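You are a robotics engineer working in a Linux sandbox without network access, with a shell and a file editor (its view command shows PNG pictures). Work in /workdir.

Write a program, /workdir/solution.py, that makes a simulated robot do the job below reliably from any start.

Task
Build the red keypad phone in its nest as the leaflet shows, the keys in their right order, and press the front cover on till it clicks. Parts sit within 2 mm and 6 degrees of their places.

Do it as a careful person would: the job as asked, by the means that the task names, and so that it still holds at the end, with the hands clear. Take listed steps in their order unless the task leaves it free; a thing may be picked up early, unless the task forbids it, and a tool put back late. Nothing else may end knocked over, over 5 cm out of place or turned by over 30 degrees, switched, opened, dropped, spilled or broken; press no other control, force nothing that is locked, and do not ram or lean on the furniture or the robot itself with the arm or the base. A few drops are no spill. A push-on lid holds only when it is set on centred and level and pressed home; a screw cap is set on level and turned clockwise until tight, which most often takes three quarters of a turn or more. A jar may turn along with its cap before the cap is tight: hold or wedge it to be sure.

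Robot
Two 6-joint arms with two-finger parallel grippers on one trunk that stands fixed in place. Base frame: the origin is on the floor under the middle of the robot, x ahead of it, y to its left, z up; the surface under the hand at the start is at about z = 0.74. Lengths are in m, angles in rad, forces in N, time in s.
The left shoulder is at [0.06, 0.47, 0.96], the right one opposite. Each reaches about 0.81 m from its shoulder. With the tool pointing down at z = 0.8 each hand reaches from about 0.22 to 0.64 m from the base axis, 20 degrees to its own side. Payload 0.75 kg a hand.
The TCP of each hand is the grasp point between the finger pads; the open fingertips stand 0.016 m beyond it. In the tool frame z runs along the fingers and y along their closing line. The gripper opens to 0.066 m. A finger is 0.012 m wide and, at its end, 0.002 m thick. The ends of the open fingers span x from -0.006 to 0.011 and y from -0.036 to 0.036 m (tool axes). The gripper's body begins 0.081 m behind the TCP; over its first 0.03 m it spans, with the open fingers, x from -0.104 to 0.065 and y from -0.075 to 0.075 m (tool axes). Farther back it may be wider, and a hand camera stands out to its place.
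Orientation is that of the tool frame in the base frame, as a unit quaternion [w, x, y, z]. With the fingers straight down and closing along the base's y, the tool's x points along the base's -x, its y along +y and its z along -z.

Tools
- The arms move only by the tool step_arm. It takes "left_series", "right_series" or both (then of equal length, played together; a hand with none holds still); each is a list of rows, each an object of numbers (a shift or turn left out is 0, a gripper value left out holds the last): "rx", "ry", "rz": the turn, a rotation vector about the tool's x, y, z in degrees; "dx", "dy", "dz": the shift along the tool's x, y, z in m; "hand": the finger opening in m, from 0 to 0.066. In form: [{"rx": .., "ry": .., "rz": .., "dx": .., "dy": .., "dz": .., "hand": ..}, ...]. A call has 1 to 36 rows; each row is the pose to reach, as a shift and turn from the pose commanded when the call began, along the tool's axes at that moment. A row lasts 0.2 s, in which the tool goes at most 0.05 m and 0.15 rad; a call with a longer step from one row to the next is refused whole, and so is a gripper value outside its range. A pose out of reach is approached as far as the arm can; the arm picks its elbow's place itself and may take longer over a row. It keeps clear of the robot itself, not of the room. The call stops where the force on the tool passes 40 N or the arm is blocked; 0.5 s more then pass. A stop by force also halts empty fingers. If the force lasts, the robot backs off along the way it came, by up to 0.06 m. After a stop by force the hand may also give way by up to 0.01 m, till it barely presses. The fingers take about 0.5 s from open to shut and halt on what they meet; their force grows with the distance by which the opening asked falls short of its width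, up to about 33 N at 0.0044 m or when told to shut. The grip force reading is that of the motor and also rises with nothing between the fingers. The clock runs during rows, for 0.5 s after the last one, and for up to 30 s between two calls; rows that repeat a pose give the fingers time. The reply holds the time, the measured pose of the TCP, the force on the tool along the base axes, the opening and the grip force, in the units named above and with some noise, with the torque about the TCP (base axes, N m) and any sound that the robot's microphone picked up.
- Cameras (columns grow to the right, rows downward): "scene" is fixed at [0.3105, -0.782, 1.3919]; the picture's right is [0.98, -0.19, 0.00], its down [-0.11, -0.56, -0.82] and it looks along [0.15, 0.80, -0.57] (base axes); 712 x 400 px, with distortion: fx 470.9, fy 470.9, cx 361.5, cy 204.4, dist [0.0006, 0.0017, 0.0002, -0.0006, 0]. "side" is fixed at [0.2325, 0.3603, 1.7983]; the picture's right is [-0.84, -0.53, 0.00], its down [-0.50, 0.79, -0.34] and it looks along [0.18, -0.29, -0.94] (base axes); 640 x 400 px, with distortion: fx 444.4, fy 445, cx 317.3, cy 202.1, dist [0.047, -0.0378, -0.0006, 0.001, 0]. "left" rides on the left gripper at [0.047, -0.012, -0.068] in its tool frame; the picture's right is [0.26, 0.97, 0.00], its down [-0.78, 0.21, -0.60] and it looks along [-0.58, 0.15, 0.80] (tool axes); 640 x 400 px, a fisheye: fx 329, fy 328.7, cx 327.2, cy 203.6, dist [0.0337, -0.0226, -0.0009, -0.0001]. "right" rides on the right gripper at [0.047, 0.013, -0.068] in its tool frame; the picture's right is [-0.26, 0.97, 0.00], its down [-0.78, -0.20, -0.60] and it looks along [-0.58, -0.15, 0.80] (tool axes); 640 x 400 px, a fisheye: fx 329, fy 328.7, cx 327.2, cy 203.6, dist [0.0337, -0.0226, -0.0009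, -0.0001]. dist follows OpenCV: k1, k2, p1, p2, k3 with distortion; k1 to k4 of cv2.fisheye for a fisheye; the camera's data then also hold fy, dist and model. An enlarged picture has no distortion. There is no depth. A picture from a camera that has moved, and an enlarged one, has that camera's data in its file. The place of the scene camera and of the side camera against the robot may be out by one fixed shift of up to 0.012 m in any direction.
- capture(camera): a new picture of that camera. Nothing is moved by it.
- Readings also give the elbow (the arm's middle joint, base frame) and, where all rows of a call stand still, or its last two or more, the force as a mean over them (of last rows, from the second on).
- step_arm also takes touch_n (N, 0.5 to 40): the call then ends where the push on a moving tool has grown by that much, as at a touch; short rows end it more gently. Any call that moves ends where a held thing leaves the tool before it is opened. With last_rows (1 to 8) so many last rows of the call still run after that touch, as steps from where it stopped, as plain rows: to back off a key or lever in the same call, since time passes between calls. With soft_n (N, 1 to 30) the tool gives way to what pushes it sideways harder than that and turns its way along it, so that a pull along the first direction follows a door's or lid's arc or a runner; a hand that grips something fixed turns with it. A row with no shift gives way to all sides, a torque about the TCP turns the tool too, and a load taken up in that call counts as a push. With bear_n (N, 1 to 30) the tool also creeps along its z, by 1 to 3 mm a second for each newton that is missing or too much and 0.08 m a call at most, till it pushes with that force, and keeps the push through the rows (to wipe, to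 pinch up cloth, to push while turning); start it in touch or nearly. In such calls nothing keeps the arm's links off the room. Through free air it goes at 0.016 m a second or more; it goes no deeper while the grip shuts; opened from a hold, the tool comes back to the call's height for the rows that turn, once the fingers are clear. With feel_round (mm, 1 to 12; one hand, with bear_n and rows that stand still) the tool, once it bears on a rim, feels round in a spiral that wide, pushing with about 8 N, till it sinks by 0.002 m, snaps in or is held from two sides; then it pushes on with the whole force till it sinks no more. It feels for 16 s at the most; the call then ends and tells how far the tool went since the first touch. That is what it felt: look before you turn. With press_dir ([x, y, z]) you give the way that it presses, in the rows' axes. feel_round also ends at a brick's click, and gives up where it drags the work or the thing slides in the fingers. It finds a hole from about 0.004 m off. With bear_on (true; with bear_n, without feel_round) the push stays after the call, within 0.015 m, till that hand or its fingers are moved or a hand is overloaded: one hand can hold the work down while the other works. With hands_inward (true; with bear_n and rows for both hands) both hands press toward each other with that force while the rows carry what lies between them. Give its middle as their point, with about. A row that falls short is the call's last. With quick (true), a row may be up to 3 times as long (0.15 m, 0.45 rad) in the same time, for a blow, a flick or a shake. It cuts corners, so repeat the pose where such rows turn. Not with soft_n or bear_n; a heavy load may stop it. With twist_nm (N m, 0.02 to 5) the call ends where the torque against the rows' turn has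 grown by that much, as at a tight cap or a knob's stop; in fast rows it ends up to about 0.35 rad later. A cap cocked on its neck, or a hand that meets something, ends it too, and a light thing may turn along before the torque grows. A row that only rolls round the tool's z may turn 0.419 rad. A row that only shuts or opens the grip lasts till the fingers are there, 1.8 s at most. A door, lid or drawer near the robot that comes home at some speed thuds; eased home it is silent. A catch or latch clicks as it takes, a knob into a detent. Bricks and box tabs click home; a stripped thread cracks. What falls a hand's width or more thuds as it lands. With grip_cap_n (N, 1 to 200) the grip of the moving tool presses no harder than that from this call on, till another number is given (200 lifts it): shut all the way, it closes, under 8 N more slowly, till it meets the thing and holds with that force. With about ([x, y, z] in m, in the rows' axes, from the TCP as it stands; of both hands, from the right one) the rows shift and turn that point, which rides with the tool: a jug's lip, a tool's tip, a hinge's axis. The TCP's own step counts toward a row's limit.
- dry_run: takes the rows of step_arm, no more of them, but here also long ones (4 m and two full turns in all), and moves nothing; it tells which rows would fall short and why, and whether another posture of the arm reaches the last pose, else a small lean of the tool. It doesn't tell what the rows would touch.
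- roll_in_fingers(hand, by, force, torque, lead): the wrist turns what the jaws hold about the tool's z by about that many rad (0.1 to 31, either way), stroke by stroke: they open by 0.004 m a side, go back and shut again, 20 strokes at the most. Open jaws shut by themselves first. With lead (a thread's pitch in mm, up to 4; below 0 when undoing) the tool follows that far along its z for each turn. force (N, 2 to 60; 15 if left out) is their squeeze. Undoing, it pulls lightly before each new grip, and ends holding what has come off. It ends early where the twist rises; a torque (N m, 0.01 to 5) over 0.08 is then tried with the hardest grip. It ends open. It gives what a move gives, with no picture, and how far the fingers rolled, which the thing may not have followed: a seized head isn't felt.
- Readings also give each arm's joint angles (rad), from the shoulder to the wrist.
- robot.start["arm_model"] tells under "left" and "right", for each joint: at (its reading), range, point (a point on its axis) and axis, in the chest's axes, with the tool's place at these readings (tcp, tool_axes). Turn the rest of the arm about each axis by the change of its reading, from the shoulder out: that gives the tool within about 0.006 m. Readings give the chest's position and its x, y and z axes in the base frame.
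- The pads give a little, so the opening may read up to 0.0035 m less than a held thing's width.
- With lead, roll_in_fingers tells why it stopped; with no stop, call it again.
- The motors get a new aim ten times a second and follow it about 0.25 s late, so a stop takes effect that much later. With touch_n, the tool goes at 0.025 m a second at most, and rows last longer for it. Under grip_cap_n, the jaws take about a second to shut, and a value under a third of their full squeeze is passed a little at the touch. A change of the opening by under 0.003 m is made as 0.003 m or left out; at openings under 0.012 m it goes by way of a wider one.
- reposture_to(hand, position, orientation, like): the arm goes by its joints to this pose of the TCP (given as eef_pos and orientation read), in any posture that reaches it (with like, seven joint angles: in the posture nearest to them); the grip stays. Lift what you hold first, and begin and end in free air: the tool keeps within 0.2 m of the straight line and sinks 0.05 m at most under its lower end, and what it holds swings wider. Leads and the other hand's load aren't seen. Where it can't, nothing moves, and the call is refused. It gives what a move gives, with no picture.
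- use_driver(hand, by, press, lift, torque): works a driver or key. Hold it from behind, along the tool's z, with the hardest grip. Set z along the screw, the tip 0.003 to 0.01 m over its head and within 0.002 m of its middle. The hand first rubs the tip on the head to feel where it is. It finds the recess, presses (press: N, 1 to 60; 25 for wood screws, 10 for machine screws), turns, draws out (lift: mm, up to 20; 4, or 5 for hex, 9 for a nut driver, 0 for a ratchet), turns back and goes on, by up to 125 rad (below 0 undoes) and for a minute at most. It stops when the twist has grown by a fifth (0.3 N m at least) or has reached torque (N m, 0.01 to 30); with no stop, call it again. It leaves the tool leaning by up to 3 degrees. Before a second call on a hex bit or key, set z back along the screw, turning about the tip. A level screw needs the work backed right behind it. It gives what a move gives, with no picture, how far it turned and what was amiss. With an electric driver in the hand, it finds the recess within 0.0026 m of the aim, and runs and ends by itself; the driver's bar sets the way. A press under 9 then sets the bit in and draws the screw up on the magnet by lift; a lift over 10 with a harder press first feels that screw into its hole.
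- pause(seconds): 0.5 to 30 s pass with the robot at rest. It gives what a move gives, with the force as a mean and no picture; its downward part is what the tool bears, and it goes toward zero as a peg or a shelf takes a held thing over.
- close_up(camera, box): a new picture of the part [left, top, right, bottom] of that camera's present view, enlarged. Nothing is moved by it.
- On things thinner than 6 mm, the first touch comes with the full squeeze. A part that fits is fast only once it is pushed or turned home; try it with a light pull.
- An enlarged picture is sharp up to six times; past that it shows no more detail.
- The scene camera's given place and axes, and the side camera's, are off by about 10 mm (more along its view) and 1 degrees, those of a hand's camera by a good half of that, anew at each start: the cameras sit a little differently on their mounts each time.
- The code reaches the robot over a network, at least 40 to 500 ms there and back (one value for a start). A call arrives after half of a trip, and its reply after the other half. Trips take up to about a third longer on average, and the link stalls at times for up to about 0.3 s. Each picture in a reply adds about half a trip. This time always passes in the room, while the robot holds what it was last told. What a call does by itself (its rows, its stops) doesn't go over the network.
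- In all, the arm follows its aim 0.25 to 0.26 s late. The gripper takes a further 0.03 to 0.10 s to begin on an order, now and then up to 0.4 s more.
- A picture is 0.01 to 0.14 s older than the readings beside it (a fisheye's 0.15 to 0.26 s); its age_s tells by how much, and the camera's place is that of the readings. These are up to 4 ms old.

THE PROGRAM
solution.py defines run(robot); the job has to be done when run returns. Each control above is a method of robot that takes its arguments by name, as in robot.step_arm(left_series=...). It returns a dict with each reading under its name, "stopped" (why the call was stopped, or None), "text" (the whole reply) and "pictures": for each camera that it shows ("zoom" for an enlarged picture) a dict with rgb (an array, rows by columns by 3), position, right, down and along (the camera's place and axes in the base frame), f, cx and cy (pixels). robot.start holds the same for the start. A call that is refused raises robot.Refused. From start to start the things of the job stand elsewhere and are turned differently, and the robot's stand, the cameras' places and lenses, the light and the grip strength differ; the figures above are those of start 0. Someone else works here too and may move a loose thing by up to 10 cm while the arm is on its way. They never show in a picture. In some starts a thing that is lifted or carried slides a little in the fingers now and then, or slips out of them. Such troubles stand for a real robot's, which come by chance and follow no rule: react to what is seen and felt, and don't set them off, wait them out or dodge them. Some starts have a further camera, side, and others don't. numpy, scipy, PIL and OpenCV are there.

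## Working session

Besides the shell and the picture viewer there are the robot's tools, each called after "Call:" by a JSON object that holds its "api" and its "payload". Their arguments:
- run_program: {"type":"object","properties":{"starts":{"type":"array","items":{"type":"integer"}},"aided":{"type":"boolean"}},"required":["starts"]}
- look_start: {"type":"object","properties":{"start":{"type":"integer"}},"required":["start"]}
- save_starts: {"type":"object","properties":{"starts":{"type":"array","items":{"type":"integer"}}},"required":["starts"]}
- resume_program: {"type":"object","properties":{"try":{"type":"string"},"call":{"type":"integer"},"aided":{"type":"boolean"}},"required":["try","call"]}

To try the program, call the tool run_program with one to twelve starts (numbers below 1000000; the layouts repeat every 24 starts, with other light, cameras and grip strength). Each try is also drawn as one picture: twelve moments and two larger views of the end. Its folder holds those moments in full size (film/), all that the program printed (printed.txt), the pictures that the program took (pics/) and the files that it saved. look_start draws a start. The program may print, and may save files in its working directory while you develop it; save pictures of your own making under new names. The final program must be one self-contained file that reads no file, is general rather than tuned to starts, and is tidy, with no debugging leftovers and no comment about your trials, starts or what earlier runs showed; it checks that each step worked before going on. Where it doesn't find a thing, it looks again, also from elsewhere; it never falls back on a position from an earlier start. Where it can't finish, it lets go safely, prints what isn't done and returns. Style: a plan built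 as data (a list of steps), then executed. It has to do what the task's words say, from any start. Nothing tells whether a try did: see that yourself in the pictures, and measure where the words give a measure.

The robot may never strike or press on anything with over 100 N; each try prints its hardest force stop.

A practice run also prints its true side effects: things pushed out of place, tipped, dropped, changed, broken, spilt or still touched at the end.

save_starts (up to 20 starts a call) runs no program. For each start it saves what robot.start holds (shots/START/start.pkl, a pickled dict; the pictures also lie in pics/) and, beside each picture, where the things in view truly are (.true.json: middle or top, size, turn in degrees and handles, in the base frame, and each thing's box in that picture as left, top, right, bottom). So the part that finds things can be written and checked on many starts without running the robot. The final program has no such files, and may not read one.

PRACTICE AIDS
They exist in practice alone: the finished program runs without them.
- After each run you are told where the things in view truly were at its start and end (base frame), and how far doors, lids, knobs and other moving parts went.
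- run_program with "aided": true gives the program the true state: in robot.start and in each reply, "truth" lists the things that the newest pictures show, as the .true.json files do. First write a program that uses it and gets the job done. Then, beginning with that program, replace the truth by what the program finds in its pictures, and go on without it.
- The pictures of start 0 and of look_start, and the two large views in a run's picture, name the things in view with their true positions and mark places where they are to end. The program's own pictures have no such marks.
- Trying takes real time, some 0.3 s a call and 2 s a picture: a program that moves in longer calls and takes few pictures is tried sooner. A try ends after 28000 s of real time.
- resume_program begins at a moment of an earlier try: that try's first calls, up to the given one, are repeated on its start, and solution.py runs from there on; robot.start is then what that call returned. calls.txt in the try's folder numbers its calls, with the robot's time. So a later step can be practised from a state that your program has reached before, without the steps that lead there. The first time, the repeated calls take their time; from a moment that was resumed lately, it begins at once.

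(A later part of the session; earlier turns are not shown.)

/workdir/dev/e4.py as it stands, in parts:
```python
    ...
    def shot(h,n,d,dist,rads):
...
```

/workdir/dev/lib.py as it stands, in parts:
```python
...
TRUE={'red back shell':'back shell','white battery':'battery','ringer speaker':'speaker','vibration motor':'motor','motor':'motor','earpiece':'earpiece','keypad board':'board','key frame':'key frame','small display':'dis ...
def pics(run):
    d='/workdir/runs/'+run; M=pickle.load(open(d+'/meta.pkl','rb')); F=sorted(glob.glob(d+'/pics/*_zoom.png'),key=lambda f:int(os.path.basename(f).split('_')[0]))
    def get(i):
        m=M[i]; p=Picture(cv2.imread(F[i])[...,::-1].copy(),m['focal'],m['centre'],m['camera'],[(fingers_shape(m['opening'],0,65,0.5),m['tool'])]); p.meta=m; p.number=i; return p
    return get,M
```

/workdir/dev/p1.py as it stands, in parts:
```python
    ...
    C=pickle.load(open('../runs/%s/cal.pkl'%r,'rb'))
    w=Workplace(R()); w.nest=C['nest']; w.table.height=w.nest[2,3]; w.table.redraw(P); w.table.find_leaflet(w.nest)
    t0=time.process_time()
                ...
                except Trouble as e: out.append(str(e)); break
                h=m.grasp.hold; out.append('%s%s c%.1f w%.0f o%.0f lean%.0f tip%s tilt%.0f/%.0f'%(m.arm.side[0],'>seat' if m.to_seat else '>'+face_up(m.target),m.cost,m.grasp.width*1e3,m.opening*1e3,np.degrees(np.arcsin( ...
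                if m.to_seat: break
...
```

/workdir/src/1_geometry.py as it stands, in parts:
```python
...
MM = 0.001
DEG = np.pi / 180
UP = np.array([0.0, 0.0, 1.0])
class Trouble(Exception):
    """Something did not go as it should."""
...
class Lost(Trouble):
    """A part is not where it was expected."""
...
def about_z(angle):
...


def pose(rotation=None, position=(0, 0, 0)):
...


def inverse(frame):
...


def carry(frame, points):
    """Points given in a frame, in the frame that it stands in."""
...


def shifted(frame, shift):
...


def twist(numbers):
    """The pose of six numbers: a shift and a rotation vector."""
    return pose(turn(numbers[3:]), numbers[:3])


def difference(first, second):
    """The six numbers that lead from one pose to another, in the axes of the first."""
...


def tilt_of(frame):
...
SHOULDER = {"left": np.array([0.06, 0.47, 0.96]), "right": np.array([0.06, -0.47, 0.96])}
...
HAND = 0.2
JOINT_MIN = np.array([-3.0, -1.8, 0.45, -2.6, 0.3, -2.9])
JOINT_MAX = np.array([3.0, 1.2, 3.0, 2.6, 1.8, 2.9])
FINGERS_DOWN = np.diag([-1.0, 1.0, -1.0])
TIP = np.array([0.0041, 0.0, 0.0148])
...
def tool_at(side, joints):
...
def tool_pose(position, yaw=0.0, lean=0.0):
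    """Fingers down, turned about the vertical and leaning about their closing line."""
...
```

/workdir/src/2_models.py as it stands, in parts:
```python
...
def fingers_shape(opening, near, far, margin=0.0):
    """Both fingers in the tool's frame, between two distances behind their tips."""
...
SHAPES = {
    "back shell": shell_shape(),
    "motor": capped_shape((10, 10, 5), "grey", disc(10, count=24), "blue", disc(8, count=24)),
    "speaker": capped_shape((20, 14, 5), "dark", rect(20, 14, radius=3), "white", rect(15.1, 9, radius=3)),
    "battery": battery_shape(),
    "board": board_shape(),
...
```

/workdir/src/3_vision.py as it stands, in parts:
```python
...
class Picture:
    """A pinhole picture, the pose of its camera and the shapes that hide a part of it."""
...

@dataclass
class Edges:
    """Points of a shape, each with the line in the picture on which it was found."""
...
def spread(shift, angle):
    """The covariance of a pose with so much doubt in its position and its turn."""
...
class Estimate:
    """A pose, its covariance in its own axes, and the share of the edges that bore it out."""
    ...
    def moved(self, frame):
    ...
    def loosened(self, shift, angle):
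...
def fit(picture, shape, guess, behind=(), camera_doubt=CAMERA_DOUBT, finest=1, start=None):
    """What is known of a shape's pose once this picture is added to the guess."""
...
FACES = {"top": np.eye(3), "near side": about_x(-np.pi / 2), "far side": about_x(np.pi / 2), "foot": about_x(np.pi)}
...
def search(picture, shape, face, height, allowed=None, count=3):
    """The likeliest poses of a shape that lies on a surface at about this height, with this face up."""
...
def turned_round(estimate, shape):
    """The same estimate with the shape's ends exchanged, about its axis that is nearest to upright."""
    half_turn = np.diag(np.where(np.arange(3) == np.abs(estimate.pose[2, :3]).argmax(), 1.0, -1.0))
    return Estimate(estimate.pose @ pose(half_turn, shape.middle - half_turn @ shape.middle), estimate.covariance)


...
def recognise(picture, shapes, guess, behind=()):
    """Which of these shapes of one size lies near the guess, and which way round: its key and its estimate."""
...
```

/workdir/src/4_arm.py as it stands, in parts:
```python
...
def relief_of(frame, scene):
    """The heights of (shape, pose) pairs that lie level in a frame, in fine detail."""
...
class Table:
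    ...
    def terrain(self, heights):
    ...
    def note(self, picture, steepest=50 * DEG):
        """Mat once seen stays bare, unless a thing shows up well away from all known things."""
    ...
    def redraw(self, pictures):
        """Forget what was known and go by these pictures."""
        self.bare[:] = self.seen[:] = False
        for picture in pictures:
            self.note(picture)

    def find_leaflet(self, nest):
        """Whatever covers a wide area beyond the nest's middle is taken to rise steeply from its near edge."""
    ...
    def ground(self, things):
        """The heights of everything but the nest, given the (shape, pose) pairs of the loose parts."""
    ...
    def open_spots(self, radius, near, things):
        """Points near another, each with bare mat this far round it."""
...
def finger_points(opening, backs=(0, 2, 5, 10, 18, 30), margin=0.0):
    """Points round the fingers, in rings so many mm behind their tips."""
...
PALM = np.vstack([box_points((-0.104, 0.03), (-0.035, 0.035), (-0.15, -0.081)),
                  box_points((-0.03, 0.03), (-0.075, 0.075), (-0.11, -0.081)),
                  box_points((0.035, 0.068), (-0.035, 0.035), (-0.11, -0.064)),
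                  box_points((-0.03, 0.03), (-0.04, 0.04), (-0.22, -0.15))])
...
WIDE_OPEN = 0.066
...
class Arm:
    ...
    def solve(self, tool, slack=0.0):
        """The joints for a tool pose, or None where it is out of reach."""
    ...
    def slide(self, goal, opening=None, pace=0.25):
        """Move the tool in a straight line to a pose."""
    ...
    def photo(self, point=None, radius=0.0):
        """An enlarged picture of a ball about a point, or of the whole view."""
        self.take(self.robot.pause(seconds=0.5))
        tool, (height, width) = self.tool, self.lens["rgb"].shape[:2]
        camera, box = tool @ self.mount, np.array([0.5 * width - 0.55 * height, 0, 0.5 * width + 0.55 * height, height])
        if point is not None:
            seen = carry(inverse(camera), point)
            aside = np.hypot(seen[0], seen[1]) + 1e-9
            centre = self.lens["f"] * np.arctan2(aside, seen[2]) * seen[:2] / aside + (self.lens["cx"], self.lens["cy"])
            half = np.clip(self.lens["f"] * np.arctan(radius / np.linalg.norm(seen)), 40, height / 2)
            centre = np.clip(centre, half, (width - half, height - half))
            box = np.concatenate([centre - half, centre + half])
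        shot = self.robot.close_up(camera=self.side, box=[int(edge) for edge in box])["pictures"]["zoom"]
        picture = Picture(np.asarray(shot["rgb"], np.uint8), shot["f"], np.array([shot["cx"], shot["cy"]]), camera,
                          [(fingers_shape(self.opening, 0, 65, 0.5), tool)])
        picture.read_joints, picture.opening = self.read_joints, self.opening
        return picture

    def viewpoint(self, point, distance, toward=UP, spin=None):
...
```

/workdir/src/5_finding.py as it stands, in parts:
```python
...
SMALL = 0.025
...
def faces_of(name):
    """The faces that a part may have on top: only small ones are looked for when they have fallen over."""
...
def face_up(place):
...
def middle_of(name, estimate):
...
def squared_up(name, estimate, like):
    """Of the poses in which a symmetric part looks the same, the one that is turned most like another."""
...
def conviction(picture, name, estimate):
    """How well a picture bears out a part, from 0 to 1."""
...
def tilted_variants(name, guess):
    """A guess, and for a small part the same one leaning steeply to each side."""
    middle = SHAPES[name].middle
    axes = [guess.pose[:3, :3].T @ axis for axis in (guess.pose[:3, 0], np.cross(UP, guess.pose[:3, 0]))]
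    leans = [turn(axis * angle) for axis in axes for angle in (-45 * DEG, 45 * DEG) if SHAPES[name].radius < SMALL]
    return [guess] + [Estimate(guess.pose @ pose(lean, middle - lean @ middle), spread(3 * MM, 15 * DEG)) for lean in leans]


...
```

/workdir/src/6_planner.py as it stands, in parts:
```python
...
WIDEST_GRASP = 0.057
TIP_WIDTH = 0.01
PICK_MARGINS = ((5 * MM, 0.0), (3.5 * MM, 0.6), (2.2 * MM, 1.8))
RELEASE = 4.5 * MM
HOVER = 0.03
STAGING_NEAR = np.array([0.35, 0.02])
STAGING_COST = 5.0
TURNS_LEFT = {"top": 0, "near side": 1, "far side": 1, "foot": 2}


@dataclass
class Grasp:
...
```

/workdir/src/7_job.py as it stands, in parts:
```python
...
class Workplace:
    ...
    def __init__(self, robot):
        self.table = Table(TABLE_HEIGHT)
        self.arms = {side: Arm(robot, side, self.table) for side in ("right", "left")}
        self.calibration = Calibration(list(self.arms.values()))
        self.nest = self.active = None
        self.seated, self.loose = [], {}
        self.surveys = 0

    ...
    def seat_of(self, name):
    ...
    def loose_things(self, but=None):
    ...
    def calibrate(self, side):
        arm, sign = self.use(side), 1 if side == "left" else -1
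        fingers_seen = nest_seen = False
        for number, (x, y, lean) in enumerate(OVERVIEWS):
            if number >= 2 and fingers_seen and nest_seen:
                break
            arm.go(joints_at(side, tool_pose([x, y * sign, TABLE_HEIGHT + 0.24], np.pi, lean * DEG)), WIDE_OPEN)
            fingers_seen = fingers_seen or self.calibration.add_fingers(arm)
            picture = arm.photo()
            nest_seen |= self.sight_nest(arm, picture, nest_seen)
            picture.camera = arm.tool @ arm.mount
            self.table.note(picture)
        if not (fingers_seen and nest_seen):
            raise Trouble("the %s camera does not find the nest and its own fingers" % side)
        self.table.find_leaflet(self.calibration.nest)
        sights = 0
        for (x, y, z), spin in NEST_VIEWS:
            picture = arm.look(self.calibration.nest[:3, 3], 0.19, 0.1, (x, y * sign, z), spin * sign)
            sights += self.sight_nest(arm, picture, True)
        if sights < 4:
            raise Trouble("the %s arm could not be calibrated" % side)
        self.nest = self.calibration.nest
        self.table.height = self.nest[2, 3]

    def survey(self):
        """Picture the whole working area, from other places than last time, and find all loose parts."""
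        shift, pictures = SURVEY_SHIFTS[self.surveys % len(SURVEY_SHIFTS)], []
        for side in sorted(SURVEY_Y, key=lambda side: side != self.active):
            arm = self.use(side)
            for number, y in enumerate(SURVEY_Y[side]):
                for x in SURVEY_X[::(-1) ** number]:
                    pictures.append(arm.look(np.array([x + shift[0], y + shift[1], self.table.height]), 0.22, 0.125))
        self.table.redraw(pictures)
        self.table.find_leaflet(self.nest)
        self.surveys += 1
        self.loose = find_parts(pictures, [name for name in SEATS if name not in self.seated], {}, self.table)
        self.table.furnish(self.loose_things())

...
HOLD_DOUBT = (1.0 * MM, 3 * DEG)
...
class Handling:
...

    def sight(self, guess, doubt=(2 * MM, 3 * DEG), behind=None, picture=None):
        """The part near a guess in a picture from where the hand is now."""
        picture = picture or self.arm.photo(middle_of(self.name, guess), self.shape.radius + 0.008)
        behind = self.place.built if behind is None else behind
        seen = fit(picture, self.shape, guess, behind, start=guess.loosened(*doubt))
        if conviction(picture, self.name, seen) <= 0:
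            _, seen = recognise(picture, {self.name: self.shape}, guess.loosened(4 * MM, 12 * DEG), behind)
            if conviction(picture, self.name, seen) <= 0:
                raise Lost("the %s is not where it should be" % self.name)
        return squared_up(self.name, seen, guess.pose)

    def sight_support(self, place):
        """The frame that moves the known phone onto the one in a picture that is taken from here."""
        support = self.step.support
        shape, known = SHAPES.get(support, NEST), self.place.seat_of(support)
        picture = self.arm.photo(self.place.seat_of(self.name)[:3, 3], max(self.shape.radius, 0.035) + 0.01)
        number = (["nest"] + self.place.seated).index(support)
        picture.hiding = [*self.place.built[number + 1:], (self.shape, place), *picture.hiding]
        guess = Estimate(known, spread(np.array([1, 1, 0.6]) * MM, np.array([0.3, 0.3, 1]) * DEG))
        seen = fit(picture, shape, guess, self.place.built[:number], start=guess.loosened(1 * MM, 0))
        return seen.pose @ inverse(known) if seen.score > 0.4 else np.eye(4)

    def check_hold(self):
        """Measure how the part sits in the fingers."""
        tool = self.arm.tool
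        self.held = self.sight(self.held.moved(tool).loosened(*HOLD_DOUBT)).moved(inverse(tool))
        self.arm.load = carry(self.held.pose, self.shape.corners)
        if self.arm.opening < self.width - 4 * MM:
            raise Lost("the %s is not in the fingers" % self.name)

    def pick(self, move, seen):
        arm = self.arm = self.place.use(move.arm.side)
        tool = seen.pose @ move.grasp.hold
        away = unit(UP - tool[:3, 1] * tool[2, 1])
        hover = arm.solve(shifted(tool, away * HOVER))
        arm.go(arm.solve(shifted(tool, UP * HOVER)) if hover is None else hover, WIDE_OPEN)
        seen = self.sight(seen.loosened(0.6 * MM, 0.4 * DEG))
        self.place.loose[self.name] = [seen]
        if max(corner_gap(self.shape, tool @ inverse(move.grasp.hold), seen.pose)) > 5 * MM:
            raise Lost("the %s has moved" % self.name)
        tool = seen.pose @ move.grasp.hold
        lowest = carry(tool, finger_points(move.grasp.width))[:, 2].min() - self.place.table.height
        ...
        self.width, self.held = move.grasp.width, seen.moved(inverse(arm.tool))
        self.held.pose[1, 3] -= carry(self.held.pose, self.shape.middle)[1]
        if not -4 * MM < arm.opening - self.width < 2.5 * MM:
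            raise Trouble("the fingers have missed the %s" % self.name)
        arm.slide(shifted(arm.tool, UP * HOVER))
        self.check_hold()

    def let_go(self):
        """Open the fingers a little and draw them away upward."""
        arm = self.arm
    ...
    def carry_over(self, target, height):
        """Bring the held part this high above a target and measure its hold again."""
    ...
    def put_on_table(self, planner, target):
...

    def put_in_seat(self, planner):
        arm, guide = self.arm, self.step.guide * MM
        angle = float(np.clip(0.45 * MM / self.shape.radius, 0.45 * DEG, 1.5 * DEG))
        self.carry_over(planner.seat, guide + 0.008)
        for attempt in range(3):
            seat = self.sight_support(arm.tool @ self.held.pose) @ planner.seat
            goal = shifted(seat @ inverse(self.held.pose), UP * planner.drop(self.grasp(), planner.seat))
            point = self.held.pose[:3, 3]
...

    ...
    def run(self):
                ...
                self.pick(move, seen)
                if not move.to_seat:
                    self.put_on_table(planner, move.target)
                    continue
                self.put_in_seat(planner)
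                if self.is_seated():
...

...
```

```bash
cd /workdir; export OMP_NUM_THREADS=1 OPENBLAS_NUM_THREADS=1
python - <<'E'
p='/workdir/src/1_geometry.py'; s=open(p).read()
s=s.replace("JOINT_MAX = np.array([3.0, 1.2, 3.0, 2.6, 1.8, 2.9])","JOINT_MAX = np.array([3.0, 1.235, 3.0, 2.6, 2.0, 2.95])")
s=s.replace("JOINT_MIN = np.array([-3.0, -1.8, 0.45, -2.6, 0.3, -2.9])","JOINT_MIN = np.array([-3.0, -1.8, 0.45, -2.6, 0.25, -2.95])")
s=s.replace('''def twist(numbers):''','''def turned_about(point, rotation):
    return pose(rotation, point - rotation @ point)


def twist(numbers):''')
open(p,'w').write(s)
p='/workdir/src/3_vision.py'; s=open(p).read()
s=s.replace("estimate.pose @ pose(half_turn, shape.middle - half_turn @ shape.middle)","estimate.pose @ turned_about(shape.middle, half_turn)")
open(p,'w').write(s)
p='/workdir/src/5_finding.py'; s=open(p).read()
s=s.replace("guess.pose @ pose(lean, middle - lean @ middle)","guess.pose @ turned_about(middle, lean)")
open(p,'w').write(s)

p='/workdir/src/4_arm.py'; s=open(p).read()
s=s.replace('''        picture = Picture(np.asarray(shot["rgb"], np.uint8), shot["f"], np.array([shot["cx"], shot["cy"]]), camera,
                          [(fingers_shape(self.opening, 0, 65, 0.5), tool)])
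        picture.read_joints, picture.opening = self.read_joints, self.opening
        return picture
''','''        picture = Picture(np.asarray(shot["rgb"], np.uint8), shot["f"], np.array([shot["cx"], shot["cy"]]), camera)
        picture.arm, picture.read_joints, picture.opening = self, self.read_joints, self.opening
        return self.posed(picture)

    def posed(self, picture):
        """A picture of this arm's camera, placed by the calibration as it is now."""
        tool = tool_at(self.side, picture.read_joints + self.offsets)
        picture.camera, picture.hiding = tool @ self.mount, [(fingers_shape(picture.opening, 0, 65, 0.7), tool)]
        return picture
''')
s=s.replace("            self.note(picture)\n","            self.note(picture.arm.posed(picture))\n")
open(p,'w').write(s)

p='/workdir/src/6_planner.py'; s=open(p).read()
a=s.index("@dataclass\nclass Grasp"); 
s=s[:a]+'''BARS = {"front cover": (((24.9, -24), (6.2, 44)), ((-24.9, -24), (6.2, 44)), ((0, -57), (34, 9.9)))}


@dataclass
class Grasp:
    """The tool's pose in a part's frame, the part's width between the fingers, and how poor a grasp that is.

    A grasp that is askew needs more room than that width, and may turn the part till it is held squarely.
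    """
    hold: np.ndarray
    width: float
    cost: float = 0.0
    room: float = 0.0
    square: np.ndarray = None


@dataclass
class Move:
    """A part is taken by this arm with this grasp, and put down in its seat or, for now, on the table."""
    cost: float
    arm: Arm
    grasp: Grasp
    opening: float
    target: np.ndarray
    to_seat: bool


def pinches(length, width, thick, leans):
    """Ways to pinch a block across its width: the tool's pose over the middle of its top, the spot pinched, the cost."""
    depths = [thick] + ([thick + 1.5 * MM] if thick < 4 * MM else []) + [
        depth for depth in np.array([2.2, 3, 3.7, 4.5, 6]) * MM if depth < thick - 0.9 * MM]
    steps = int((length / 2 - 7 * MM) / (7 * MM if width < 0.02 else 12 * MM))
    offsets = np.linspace(-1, 1, 2 * steps + 1) * (length / 2 - 9 * MM) if steps > 0 else [0.0]
    for lean, offset, depth in itertools.product(leans, offsets, depths):
        tool = tool_pose((0, 0, 0), 0, lean)
        downhill = np.array([-np.sign(tool[2, 0] + 1e-9), 0, 0])
        touching = min(TIP_WIDTH, depth / (abs(np.sin(lean)) + 1e-9))
        corner, middle = carry(tool, [TIP + downhill * TIP_WIDTH / 2, TIP + downhill * (TIP_WIDTH - touching) / 2])
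        tool[:3, 3] = offset - middle[0], 0, -depth - corner[2]
        yield tool, np.array([offset, 0, -depth / 2]), (
            (3 * MM / min(depth, thick + 0.7 * MM, 4.5 * MM)) ** 2 + 1.5 * (1 - touching / TIP_WIDTH)
            + 2 * abs(offset) / length + 2.5 * max(-lean, 0))


def blocks_of(name, face, with_bars):
    """What can be pinched when this face is up: a frame on its top with y across it, its length, width and thickness."""
    shape = SHAPES[name]
    to_part = inverse(pose(FACES[face], -FACES[face] @ shape.middle))
    extent = np.abs(FACES[face] @ shape.size)
    blocks = [((0, 0), extent[:2])] + [np.array(bar) * MM for bar in BARS.get(name, ()) if with_bars]
    for (centre, size), yaw in itertools.product(blocks, range(0, 360, 15 if (name, face) == ("motor", "top") else 90)):
        length, width = size[::-1] if yaw % 180 == 90 else size
        if width < WIDEST_GRASP and (size is blocks[0][1] or width < length):
            yield to_part @ pose(about_z(yaw * DEG), [*centre, extent[2] / 2]), length, width, extent[2]


@functools.cache
def square_grasps(name, face):
    return [Grasp(frame @ tool, width, cost) for frame, length, width, thick in blocks_of(name, face, False)
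            for tool, _, cost in pinches(length, width, thick, np.arange(-45, 46, 5) * DEG)]


def askew_grasps(name, face):
    """Grasps that reach farther: with the hand leaning far, and rolled and turned against the part."""
    for frame, length, width, thick in blocks_of(name, face, True):
        pinched = pinches(length, width, thick, np.array([-50, -42, 25, 34, 41]) * DEG)
        for (tool, spot, cost), roll, skew in itertools.product(pinched, *[np.arange(-24, 25, 8) * DEG] * 2):
            room = width / np.cos(skew) / np.cos(roll) - width + 0.025 * np.tan(abs(skew)) + thick * np.tan(abs(roll))
            sunk = pose(None, -UP * width / 2 * np.tan(abs(roll)) * (width > 0.012))
            if width + room < WIDEST_GRASP and abs(roll) + abs(skew) < 41 * DEG:
                yield Grasp(frame @ sunk @ turned_about(spot, about_z(skew) @ about_x(roll)) @ tool, width,
                            cost + 1 + (5 + 150 * width) * np.hypot(roll, skew), room, frame @ tool)


def resting(shape, rotation, spot):
    """The pose of a shape that is turned so and touches a surface at this spot."""
    corners = (shape.corners - shape.middle) @ rotation.T
    return pose(rotation, spot - UP * corners[:, 2].min() - rotation @ shape.middle)


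class Planner:
    """Chooses how to take one part and where to put it, in the workplace as it is known now."""

    def __init__(self, place, step):
        self.place, self.step, self.name, self.shape = place, step, step.part, SHAPES[step.part]
        self.others = place.loose_things(step.part)
        self.terrains = [place.table.ground(self.others), relief_of(place.nest, place.built)]
        self.seat = place.seat_of(step.part)
        tilts = np.array([-1, -0.55, 0.55, 1]) * 1.1 * MM / self.shape.radius if self.shape.radius < 0.03 else ()
        self.seats = [(0.0, self.seat)] + [
            (2 * abs(tilt) * self.shape.radius / MM, resting(self.shape, self.seat[:3, :3] @ about(tilt), self.seat[:3, 3]))
            for about in (about_x, about_y) for tilt in tilts]

    def gaps(self, points):
        return np.minimum(*(terrain.gaps(points) for terrain in self.terrains))

    def posture_cost(self, arm, tool):
        joints = arm.solve(tool, 0.02)
        if joints is None or arm.solve(shifted(tool, UP * HOVER)) is None:
            return np.inf
        room = self.gaps(carry(tool, PALM)).min()
        if room < 0.003:
            return np.inf
        return (20 * max(joints[1] - 1.14, 0) + 3 * max(0.7 - joints[2], 0) + 3 * max(0.55 - joints[4], 0)
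                + 0.3 * abs(joints[3]) + 3 * max(abs(joints[5]) - 2.7, 0) + 120 * max(0.018 - room, 0)
                + 3 * (1 + tool[2, 2]))

    def pick_cost(self, arm, grasp, source):
        """What speaks against taking the part so, and how far to open the fingers for it."""
        tool = source @ grasp.hold
        cost = self.posture_cost(arm, tool) if abs(tool[2, 1]) < 0.6 else np.inf
        if cost == np.inf or carry(tool, finger_points(grasp.width))[:, 2].min() < self.place.table.height - 1.5 * MM:
            return np.inf, WIDE_OPEN
        choices = []
        for margin, extra in PICK_MARGINS:
            opening = min(round(grasp.width + grasp.room + 2 * margin, 3), WIDE_OPEN)
            hits = np.clip(-(self.gaps(carry(tool, finger_points(opening))) + 0.8 * MM) / (2.5 * MM), 0, 1)
            choices.append((cost + extra + 6 * hits.max() + 40 * hits.mean(), opening))
        return min(choices)

    def drop(self, grasp, target):
        """How far above its target the part must be let go, so that the fingers touch nothing."""
        points = np.vstack([finger_points(grasp.width + extra, margin=0.3) for extra in (0.0, RELEASE)])
        return max(-self.gaps(carry(target @ grasp.hold, points)).min(), 0.0)

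    def put_cost(self, arm, grasp, target, most_drop):
        cost = self.posture_cost(arm, target @ grasp.hold)
        drop = self.drop(grasp, target) if cost < np.inf else 0.0
        return cost + 1.5 * drop / MM if drop <= most_drop else np.inf

    def seating(self, arm, grasp, slack=0.0):
        """The cost of seating the part with this grasp, and its pose then: level, or a little tilted for reach."""
        best = np.inf, self.seat
        for extra, target in self.seats:
            if extra < best[0] - 2:
                cost = extra + self.put_cost(arm, grasp, target, 0.5 * self.step.guide * MM + slack)
                best = min(best, (cost, target), key=lambda way: way[0])
        return best

    @functools.cached_property
    def seatings(self):
        """The moves that seat the part, without the cost of picking it up, the cheapest first."""
        moves = []
        for arm, grasp in itertools.product(self.place.arms.values(), square_grasps(self.name, "top")):
            cost, target = self.seating(arm, grasp)
            if cost < np.inf:
                moves.append(Move(grasp.cost + cost, arm, grasp, WIDE_OPEN, target, True))
        if not moves:
            raise Trouble("no arm reaches the seat of the %s" % self.name)
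        return sorted(moves, key=lambda move: move.cost)

    @functools.cached_property
    def stagings(self):
        """Poses on the table from which the part can go on, as (cost of the rest, pose), the cheapest first."""
        spots = self.place.table.open_spots(self.shape.radius + 0.025, STAGING_NEAR, self.others)
        options = []
        for spot, yaw, face in itertools.product(spots, np.arange(0, 360, 30) * DEG, faces_of(self.name)):
            target = resting(self.shape, about_z(yaw) @ FACES[face], spot)
            if face == "top":
                rest = min(move.cost + self.pick_cost(move.arm, move.grasp, target)[0] for move in self.seatings[:15])
            else:
                rest = self.seatings[0].cost + 25 * TURNS_LEFT[face]
            leans = [0, -15, 15] + ([-30, 30] if face == "top" else []) if self.shape.radius < SMALL else [0]
            options += [(STAGING_COST + rest + 0.14 * abs(lean),
                         resting(self.shape, about_z(yaw) @ about_x(lean * DEG) @ FACES[face], spot)) for lean in leans]
        return sorted(options, key=lambda option: option[0])

    def via_table(self, picks, best):
        """The best of a given move and those that follow one of these picks by putting the part on the table."""
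        picks = sorted(picks, key=lambda pick: pick.cost)[:400]
        for rest, target in self.stagings:
            for pick in picks:
                if pick.cost + rest >= best.cost:
                    break
                if target[2, :3] @ pick.grasp.hold[:3, 2] < -0.6:
                    cost = pick.cost + rest + self.put_cost(pick.arm, pick.grasp, target, 6 * MM)
                    if cost < best.cost:
                        best = Move(cost, pick.arm, pick.grasp, pick.opening, target, False)
        return best

    def best_move(self, source, failed):
        """The best move from where the part lies. Grasps like those that have failed count as worse."""
        def picked(arm, grasp):
            cost, opening = self.pick_cost(arm, grasp, source)
            for other in failed if cost < np.inf else ():
                unlike = difference(grasp.hold, other.grasp.hold) / np.repeat([0.012, 0.4], 3)
                cost += 4 * np.exp(-unlike @ unlike) * (other.arm is arm)
            return Move(grasp.cost + cost, arm, grasp, opening, None, False)

        best = Move(np.inf, None, None, WIDE_OPEN, None, False)
        for move in self.seatings:
            if move.cost < best.cost:
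                pick = picked(move.arm, move.grasp)
                cost = move.cost + pick.cost - move.grasp.cost
                if cost < best.cost:
                    best = Move(cost, move.arm, move.grasp, pick.opening, move.target, True)
        faces = [face for face in faces_of(self.name) if source[2, :3] @ FACES[face][2] > 0.4]
        arms = [arm for arm in self.place.arms.values() if np.linalg.norm((source[:3, 3] - SHOULDER[arm.side])[:2]) < 0.82]
        for grasps_of, extra in ((square_grasps, 3), (askew_grasps, 9)):
            if best.cost > self.seatings[0].cost + STAGING_COST + extra:
                picks = (picked(arm, grasp) for face in faces for grasp in grasps_of(self.name, face) for arm in arms)
                best = self.via_table([pick for pick in picks if pick.cost < np.inf], best)
        if best.cost == np.inf:
            raise Trouble("no hand can take the %s where it lies" % self.name)
        return best

    def move_as_held(self, arm, grasp, to_seat):
        """Where to put the part, given how it has come to sit in the fingers."""
        cost, target = self.seating(arm, grasp, 0.8 * MM)
        best = Move(cost if to_seat else np.inf, arm, grasp, WIDE_OPEN, target, True)
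        if best.cost == np.inf:
            best = self.via_table([Move(0.0, arm, grasp, WIDE_OPEN, None, False)], best)
        if best.cost == np.inf:
            raise Trouble("the %s cannot be put down as it is held" % self.name)
        return best
'''
s=s.replace('"foot": 2}\n\n\nBARS','"foot": 2}\nBARS')
open(p,'w').write(s)

p='/workdir/src/7_job.py'; s=open(p).read()
s=s.replace("""            picture.camera = arm.tool @ arm.mount
            self.table.note(picture)
""","""            self.overviews.append(picture)
""")
s=s.replace("        self.table.find_leaflet(self.calibration.nest)\n        sights = 0","        self.table.redraw(self.overviews)\n        self.table.find_leaflet(self.calibration.nest)\n        sights = 0")
s=s.replace("self.seated, self.loose = [], {}","self.seated, self.loose, self.overviews = [], {}, []")
s=s.replace("""        self.table.redraw(pictures)
        self.table.find_leaflet(self.nest)
""","""        self.table.redraw(pictures if self.surveys else self.overviews + pictures)
        if not self.surveys:
            self.table.find_leaflet(self.nest)
""")
a=s.index("    def sight(self"); b=s.index("    def sight_support")
s=s[:a]+'''    def sight(self, *guesses):
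        """The part near one of these guesses in a picture from where the hand is now."""
        first, built = guesses[0], self.place.built
        picture = self.arm.photo(middle_of(self.name, first), self.shape.radius + 0.01)
        sightings = [fit(picture, self.shape, guess, built, start=guess.loosened(1.5 * MM, 2 * DEG)) for guess in guesses]
        for wider in (True, False):
            sure, seen = max(((conviction(picture, self.name, seen), seen) for seen in sightings), key=lambda s: s[0])
            if sure < 0.35 and wider:
                others = search(picture, self.shape, face_up(first.pose), carry(first.pose, self.shape.corners)[:, 2].min(),
                                lambda points: np.linalg.norm((points - middle_of(self.name, first))[:, :2], axis=1) < 0.02)
                sightings += [recognise(picture, {self.name: self.shape}, guess, built)[1]
                              for guess in [first.loosened(4 * MM, 12 * DEG)] + others]
        if sure <= 0:
            raise Lost("the %s is not where it should be" % self.name)
        return squared_up(self.name, seen, first.pose)

'''+s[b:]
a=s.index("    def check_hold(self"); b=s.index("    def pick(self")
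s=s[:a]+'''    def check_hold(self, *others):
        """Measure how the part sits in the fingers."""
        tool = self.arm.tool
        if self.arm.opening < self.width - 4 * MM:
            raise Lost("the %s is not in the fingers" % self.name)
        self.held = self.sight(*(held.moved(tool).loosened(*HOLD_DOUBT) for held in (self.held, *others))).moved(inverse(tool))
        self.arm.load = carry(self.held.pose, self.shape.corners)

'''+s[b:]
s=s.replace("""        self.held.pose[1, 3] -= carry(self.held.pose, self.shape.middle)[1]
        if not -4 * MM < arm.opening - self.width < 2.5 * MM:""","""        self.held.pose[1, 3] += carry(inverse(tool) @ arm.tool, TIP)[1]
        if not -4 * MM < arm.opening - self.width < 2.5 * MM + move.grasp.room:""")
s=s.replace("""        arm.slide(shifted(arm.tool, UP * HOVER))
        self.check_hold()

    def let_go""","""        arm.slide(shifted(arm.tool, UP * HOVER))
        squared = [] if move.grasp.square is None else [Estimate(inverse(move.grasp.square), spread(2 * MM, 6 * DEG))]
        self.check_hold(*squared)

    def let_go""")
s=s.replace("""    def put_in_seat(self, planner):""","""    def put_in_seat(self, planner, target):""")
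s=s.replace("self.carry_over(planner.seat, guide + 0.008)","self.carry_over(target, guide + 0.008)")
s=s.replace("""            seat = self.sight_support(arm.tool @ self.held.pose) @ planner.seat
            goal = shifted(seat @ inverse(self.held.pose), UP * planner.drop(self.grasp(), planner.seat))""","""            seat = self.sight_support(arm.tool @ self.held.pose) @ target
            goal = shifted(seat @ inverse(self.held.pose), UP * planner.drop(self.grasp(), target))""")
s=s.replace("""                if not move.to_seat:
                    self.put_on_table(planner, move.target)
                    continue
                self.put_in_seat(planner)""","""                put = planner.move_as_held(self.arm, self.grasp(), move.to_seat)
                if not put.to_seat:
                    self.put_on_table(planner, put.target)
                    continue
                self.put_in_seat(planner, put.target)""")
open(p,'w').write(s)
E
cd dev; python - <<'E'
s=open('lib.py').read()
s=s.replace("p.meta=m; p.number=i; return p","p.meta=m; p.number=i; p.arm=Same; return p")
s=s.replace("def pics(run):","class Same:\n    posed=staticmethod(lambda p:p)\ndef pics(run):")
open('lib.py','w').write(s)
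s=open('p1.py').read()
s=s.replace("w.table.redraw(P)","w.table.redraw([get(i) for i in (13,14)]+P)")
s=s.replace("out.append('%s%s c%.1f","out.append('%s%s%s c%.1f").replace("%(m.arm.side[0],","%(m.arm.side[0],'' if m.grasp.square is None else '~',").replace("180-tilt_of(m.target@h)/DEG))","180-tilt_of(m.target@h)/DEG)+(' T%.0f'%(tilt_of(m.target)/DEG) if tilt_of(m.target)>.02 else ''))")
open('p1.py','w').write(s)
E
python p1.py 017_start0 017_start9
```

```text
017_start0 24 {'back shell': 2}
  back shell  0.5s l>seat c0.8 w56 o66 lean10 tip[  0 -13   2] tilt10/10
  motor       1.9s l>seat c3.7 w10 o20 lean20 tip[0 0 4] tilt23/20
  speaker     0.4s l>seat c1.8 w14 o24 lean30 tip[0 0 3] tilt29/30
  battery     0.2s l>seat c1.0 w34 o44 lean-10 tip[0 0 2] tilt9/10
  board       0.2s l>seat c7.8 w50 o57 lean-5 tip[  0 -25   0] tilt15/5
  earpiece    0.3s l>seat c4.8 w6 o16 lean35 tip[2 0 3] tilt33/35 T5
  display     2.0s r~>top c17.3 w42 o61 lean-42 tip[0 2 3] tilt42/42 | l>seat c1.3 w42 o52 lean20 tip[0 0 2] tilt20/20
  key frame   0.6s r>top c8.2 w49 o59 lean0 tip[0 0 0] tilt1/0 | l>seat c1.6 w49 o59 lean5 tip[0 0 0] tilt5/5
  call row    1.9s r>top c9.6 w9 o19 lean40 tip[10  0  5] tilt20/40 | l>seat c0.8 w41 o51 lean10 tip[0 0 3] tilt10/10
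  row 123     1.3s l>seat c3.0 w41 o51 lean35 tip[0 1 5] tilt34/35
  row 456     2.9s r>top c8.6 w41 o48 lean25 tip[0 1 5] tilt28/25 | l>seat c0.7 w41 o51 lean5 tip[0 0 3] tilt5/5
  row 789     3.1s r>top c6.2 w9 o19 lean0 tip[0 0 2] tilt2/0 | l>seat c0.7 w41 o51 lean5 tip[0 0 3] tilt5/5
  row *0#     3.1s r>top c6.4 w9 o19 lean20 tip[0 0 3] tilt7/20 | l>seat c0.7 w41 o51 lean0 tip[0 0 3] tilt0/0
  front cover 1.6s r>top c6.2 w56 o66 lean5 tip[0 0 4] tilt6/5 | l>seat c0.6 w56 o66 lean10 tip[0 0 3] tilt10/10
017_start9 36 {'call row': 4, 'row 456': 6}
  back shell  0.3s l>seat c3.6 w56 o66 lean10 tip[  0 -40   2] tilt10/10
  motor       1.6s l>seat c4.1 w10 o20 lean25 tip[1 1 4] tilt22/28 T5
  speaker     0.3s l>seat c3.9 w20 o30 lean35 tip[0 2 5] tilt34/35
  battery     0.2s l>seat c1.0 w34 o44 lean20 tip[0 0 3] tilt20/20
  board       0.2s l>seat c8.7 w50 o57 lean10 tip[  0 -48   1] tilt16/10
  earpiece    0.2s l>seat c9.1 w14 o24 lean35 tip[0 3 4] tilt32/35 T5
  display     1.0s no hand can take the display where it lies
  key frame   0.1s r>seat c5.6 w49 o59 lean30 tip[  0 -21   3] tilt30/30
  call row    3.9s r>near side c36.0 w41 o51 lean-35 tip[0 0 3] tilt33/40 T105 | l>top c14.3 w41 o51 lean70 tip[ 0 -2  3] tilt20/40 T30 | l>seat c1.7 w41 o51 lean25 tip[0 1 5] tilt25/25
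  row 123     1.2s r>seat c6.1 w41 o51 lean40 tip[0 2 6] tilt37/40 T2
  row 456     6.0s r>near side c35.7 w41 o51 lean-35 tip[0 0 3] tilt33/40 T105 | l>top c13.9 w41 o51 lean70 tip[ 0 -2  3] tilt20/40 T30 | l>seat c1.2 w41 o51 lean20 tip[0 0 4] tilt20/20
  row 789     1.4s r>seat c6.5 w41 o51 lean25 tip[0 1 5] tilt33/25 T3
  row *0#     1.4s r>seat c2.8 w41 o51 lean35 tip[0 1 5] tilt35/35
  front cover 0.4s r>seat c2.8 w56 o66 lean30 tip[  0 -53   5] tilt30/30
```

```bash
cd /workdir && wc -l src/*.py && cat dev/build.sh && cat dev/hook.py && cat dev/lib.py
```

```text
   178 src/1_geometry.py
   262 src/2_models.py
   449 src/3_vision.py
   469 src/4_arm.py
   115 src/5_finding.py
   227 src/6_planner.py
   349 src/7_job.py
  2049 total
#!/bin/bash
cat /workdir/src/*.py "$@" > /workdir/solution.py


# ---- dev hooks
import pickle,os,time,traceback
np.set_printoptions(linewidth=200,suppress=True,precision=2)
META=[]; LOGF=open('log.txt','w')
def log(*a): print(*a,file=LOGF,flush=True)
def dump(name,x): pickle.dump(x,open(name,'wb'))
_photo=Arm.photo
def photo(self,*a,**k):
    p=_photo(self,*a,**k); p.number=len(META)
    META.append(dict(side=self.side,focal=p.focal,centre=p.centre,camera=p.camera,read=self.read_joints,opening=self.opening,tool=self.tool,time=self.reply['time'],epoch=self.table.epoch))
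    dump('meta.pkl',META); return p
Arm.photo=photo
_add=Calibration.add
def add(self,arm,picture,estimate,of_nest):
    pred=self.nest if of_nest else arm.tool; d=difference(pred,estimate.pose)
    _add(self,arm,picture,estimate,of_nest)
    log('cal',arm.side,picture.number,'nest' if of_nest else 'fing','%.2f'%estimate.score,d[:3]*1e3,d[3:]/DEG,'q',arm.read_joints)
    dump('cal.pkl',dict(sights=[(a.side,*r) for a,*r in self.sights],numbers=self.numbers,guess=self.nest_guess,nest=self.nest,arms={a.side:(a.offsets,a.mount) for a in self.arms}))
Calibration.add=add
import glob,sys,json,pickle,time,os
for f in sorted(glob.glob('/workdir/src/*.py')): exec(compile(open(f).read(),f,'exec'))
np.set_printoptions(linewidth=200,suppress=True,precision=2)
def load(path):
    p=json.load(open(path[:-4]+'.json'))
    return Picture(cv2.imread(path)[...,::-1].copy(),p['f'],np.array([p['cx'],p['cy']]),pose(turn(turn_vector(np.array([p['right'],p['down'],p['along']]).T)),p['position']))
def draw(pic,scene,size=None):
    ids,lut,_=render(pic,scene); im=cv2.resize(np.uint8(pic.rgb),None,fx=2,fy=2,interpolation=cv2.INTER_CUBIC)
    e=(ids!=np.roll(ids,1,0))|(ids!=np.roll(ids,1,1))
    if size and size<600: e=e|np.roll(e,1,0)|np.roll(e,1,1)
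    im[e]=(255,0,255)
    return im if size is None else cv2.resize(im,(size,size*im.shape[0]//im.shape[1]),interpolation=cv2.INTER_AREA)
def save(im,path='/workdir/dev/v.png'): cv2.imwrite(path,np.ascontiguousarray(np.uint8(im)[...,::-1]))
def sheet(ims,cols,labels=None):
    h=max(i.shape[0] for i in ims); w=max(i.shape[1] for i in ims); W=np.zeros(((len(ims)+cols-1)//cols*h,cols*w,3),np.uint8)
    for k,i in enumerate(ims):
        W[k//cols*h:k//cols*h+i.shape[0],k%cols*w:k%cols*w+i.shape[1]]=i
        if labels: 
            for c,t in(((0,0,0),3),((255,255,0),1)): cv2.putText(W,labels[k],(k%cols*w+3,k//cols*h+14),0,0.45,c,t)
    save(W)
TRUE={'red back shell':'back shell','white battery':'battery','ringer speaker':'speaker','vibration motor':'motor','motor':'motor','earpiece':'earpiece','keypad board':'board','key frame':'key frame','small display':'display','red front cover':'front cover','call key row':'call row','key row one to three':'row 123','key row four to six':'row 456','key row seven to nine':'row 789','star key row':'row *0#'}
class Same:
    posed=staticmethod(lambda p:p)
def pics(run):
    d='/workdir/runs/'+run; M=pickle.load(open(d+'/meta.pkl','rb')); F=sorted(glob.glob(d+'/pics/*_zoom.png'),key=lambda f:int(os.path.basename(f).split('_')[0]))
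    def get(i):
        m=M[i]; p=Picture(cv2.imread(F[i])[...,::-1].copy(),m['focal'],m['centre'],m['camera'],[(fingers_shape(m['opening'],0,65,0.5),m['tool'])]); p.meta=m; p.number=i; p.arm=Same; return p
    return get,M
```

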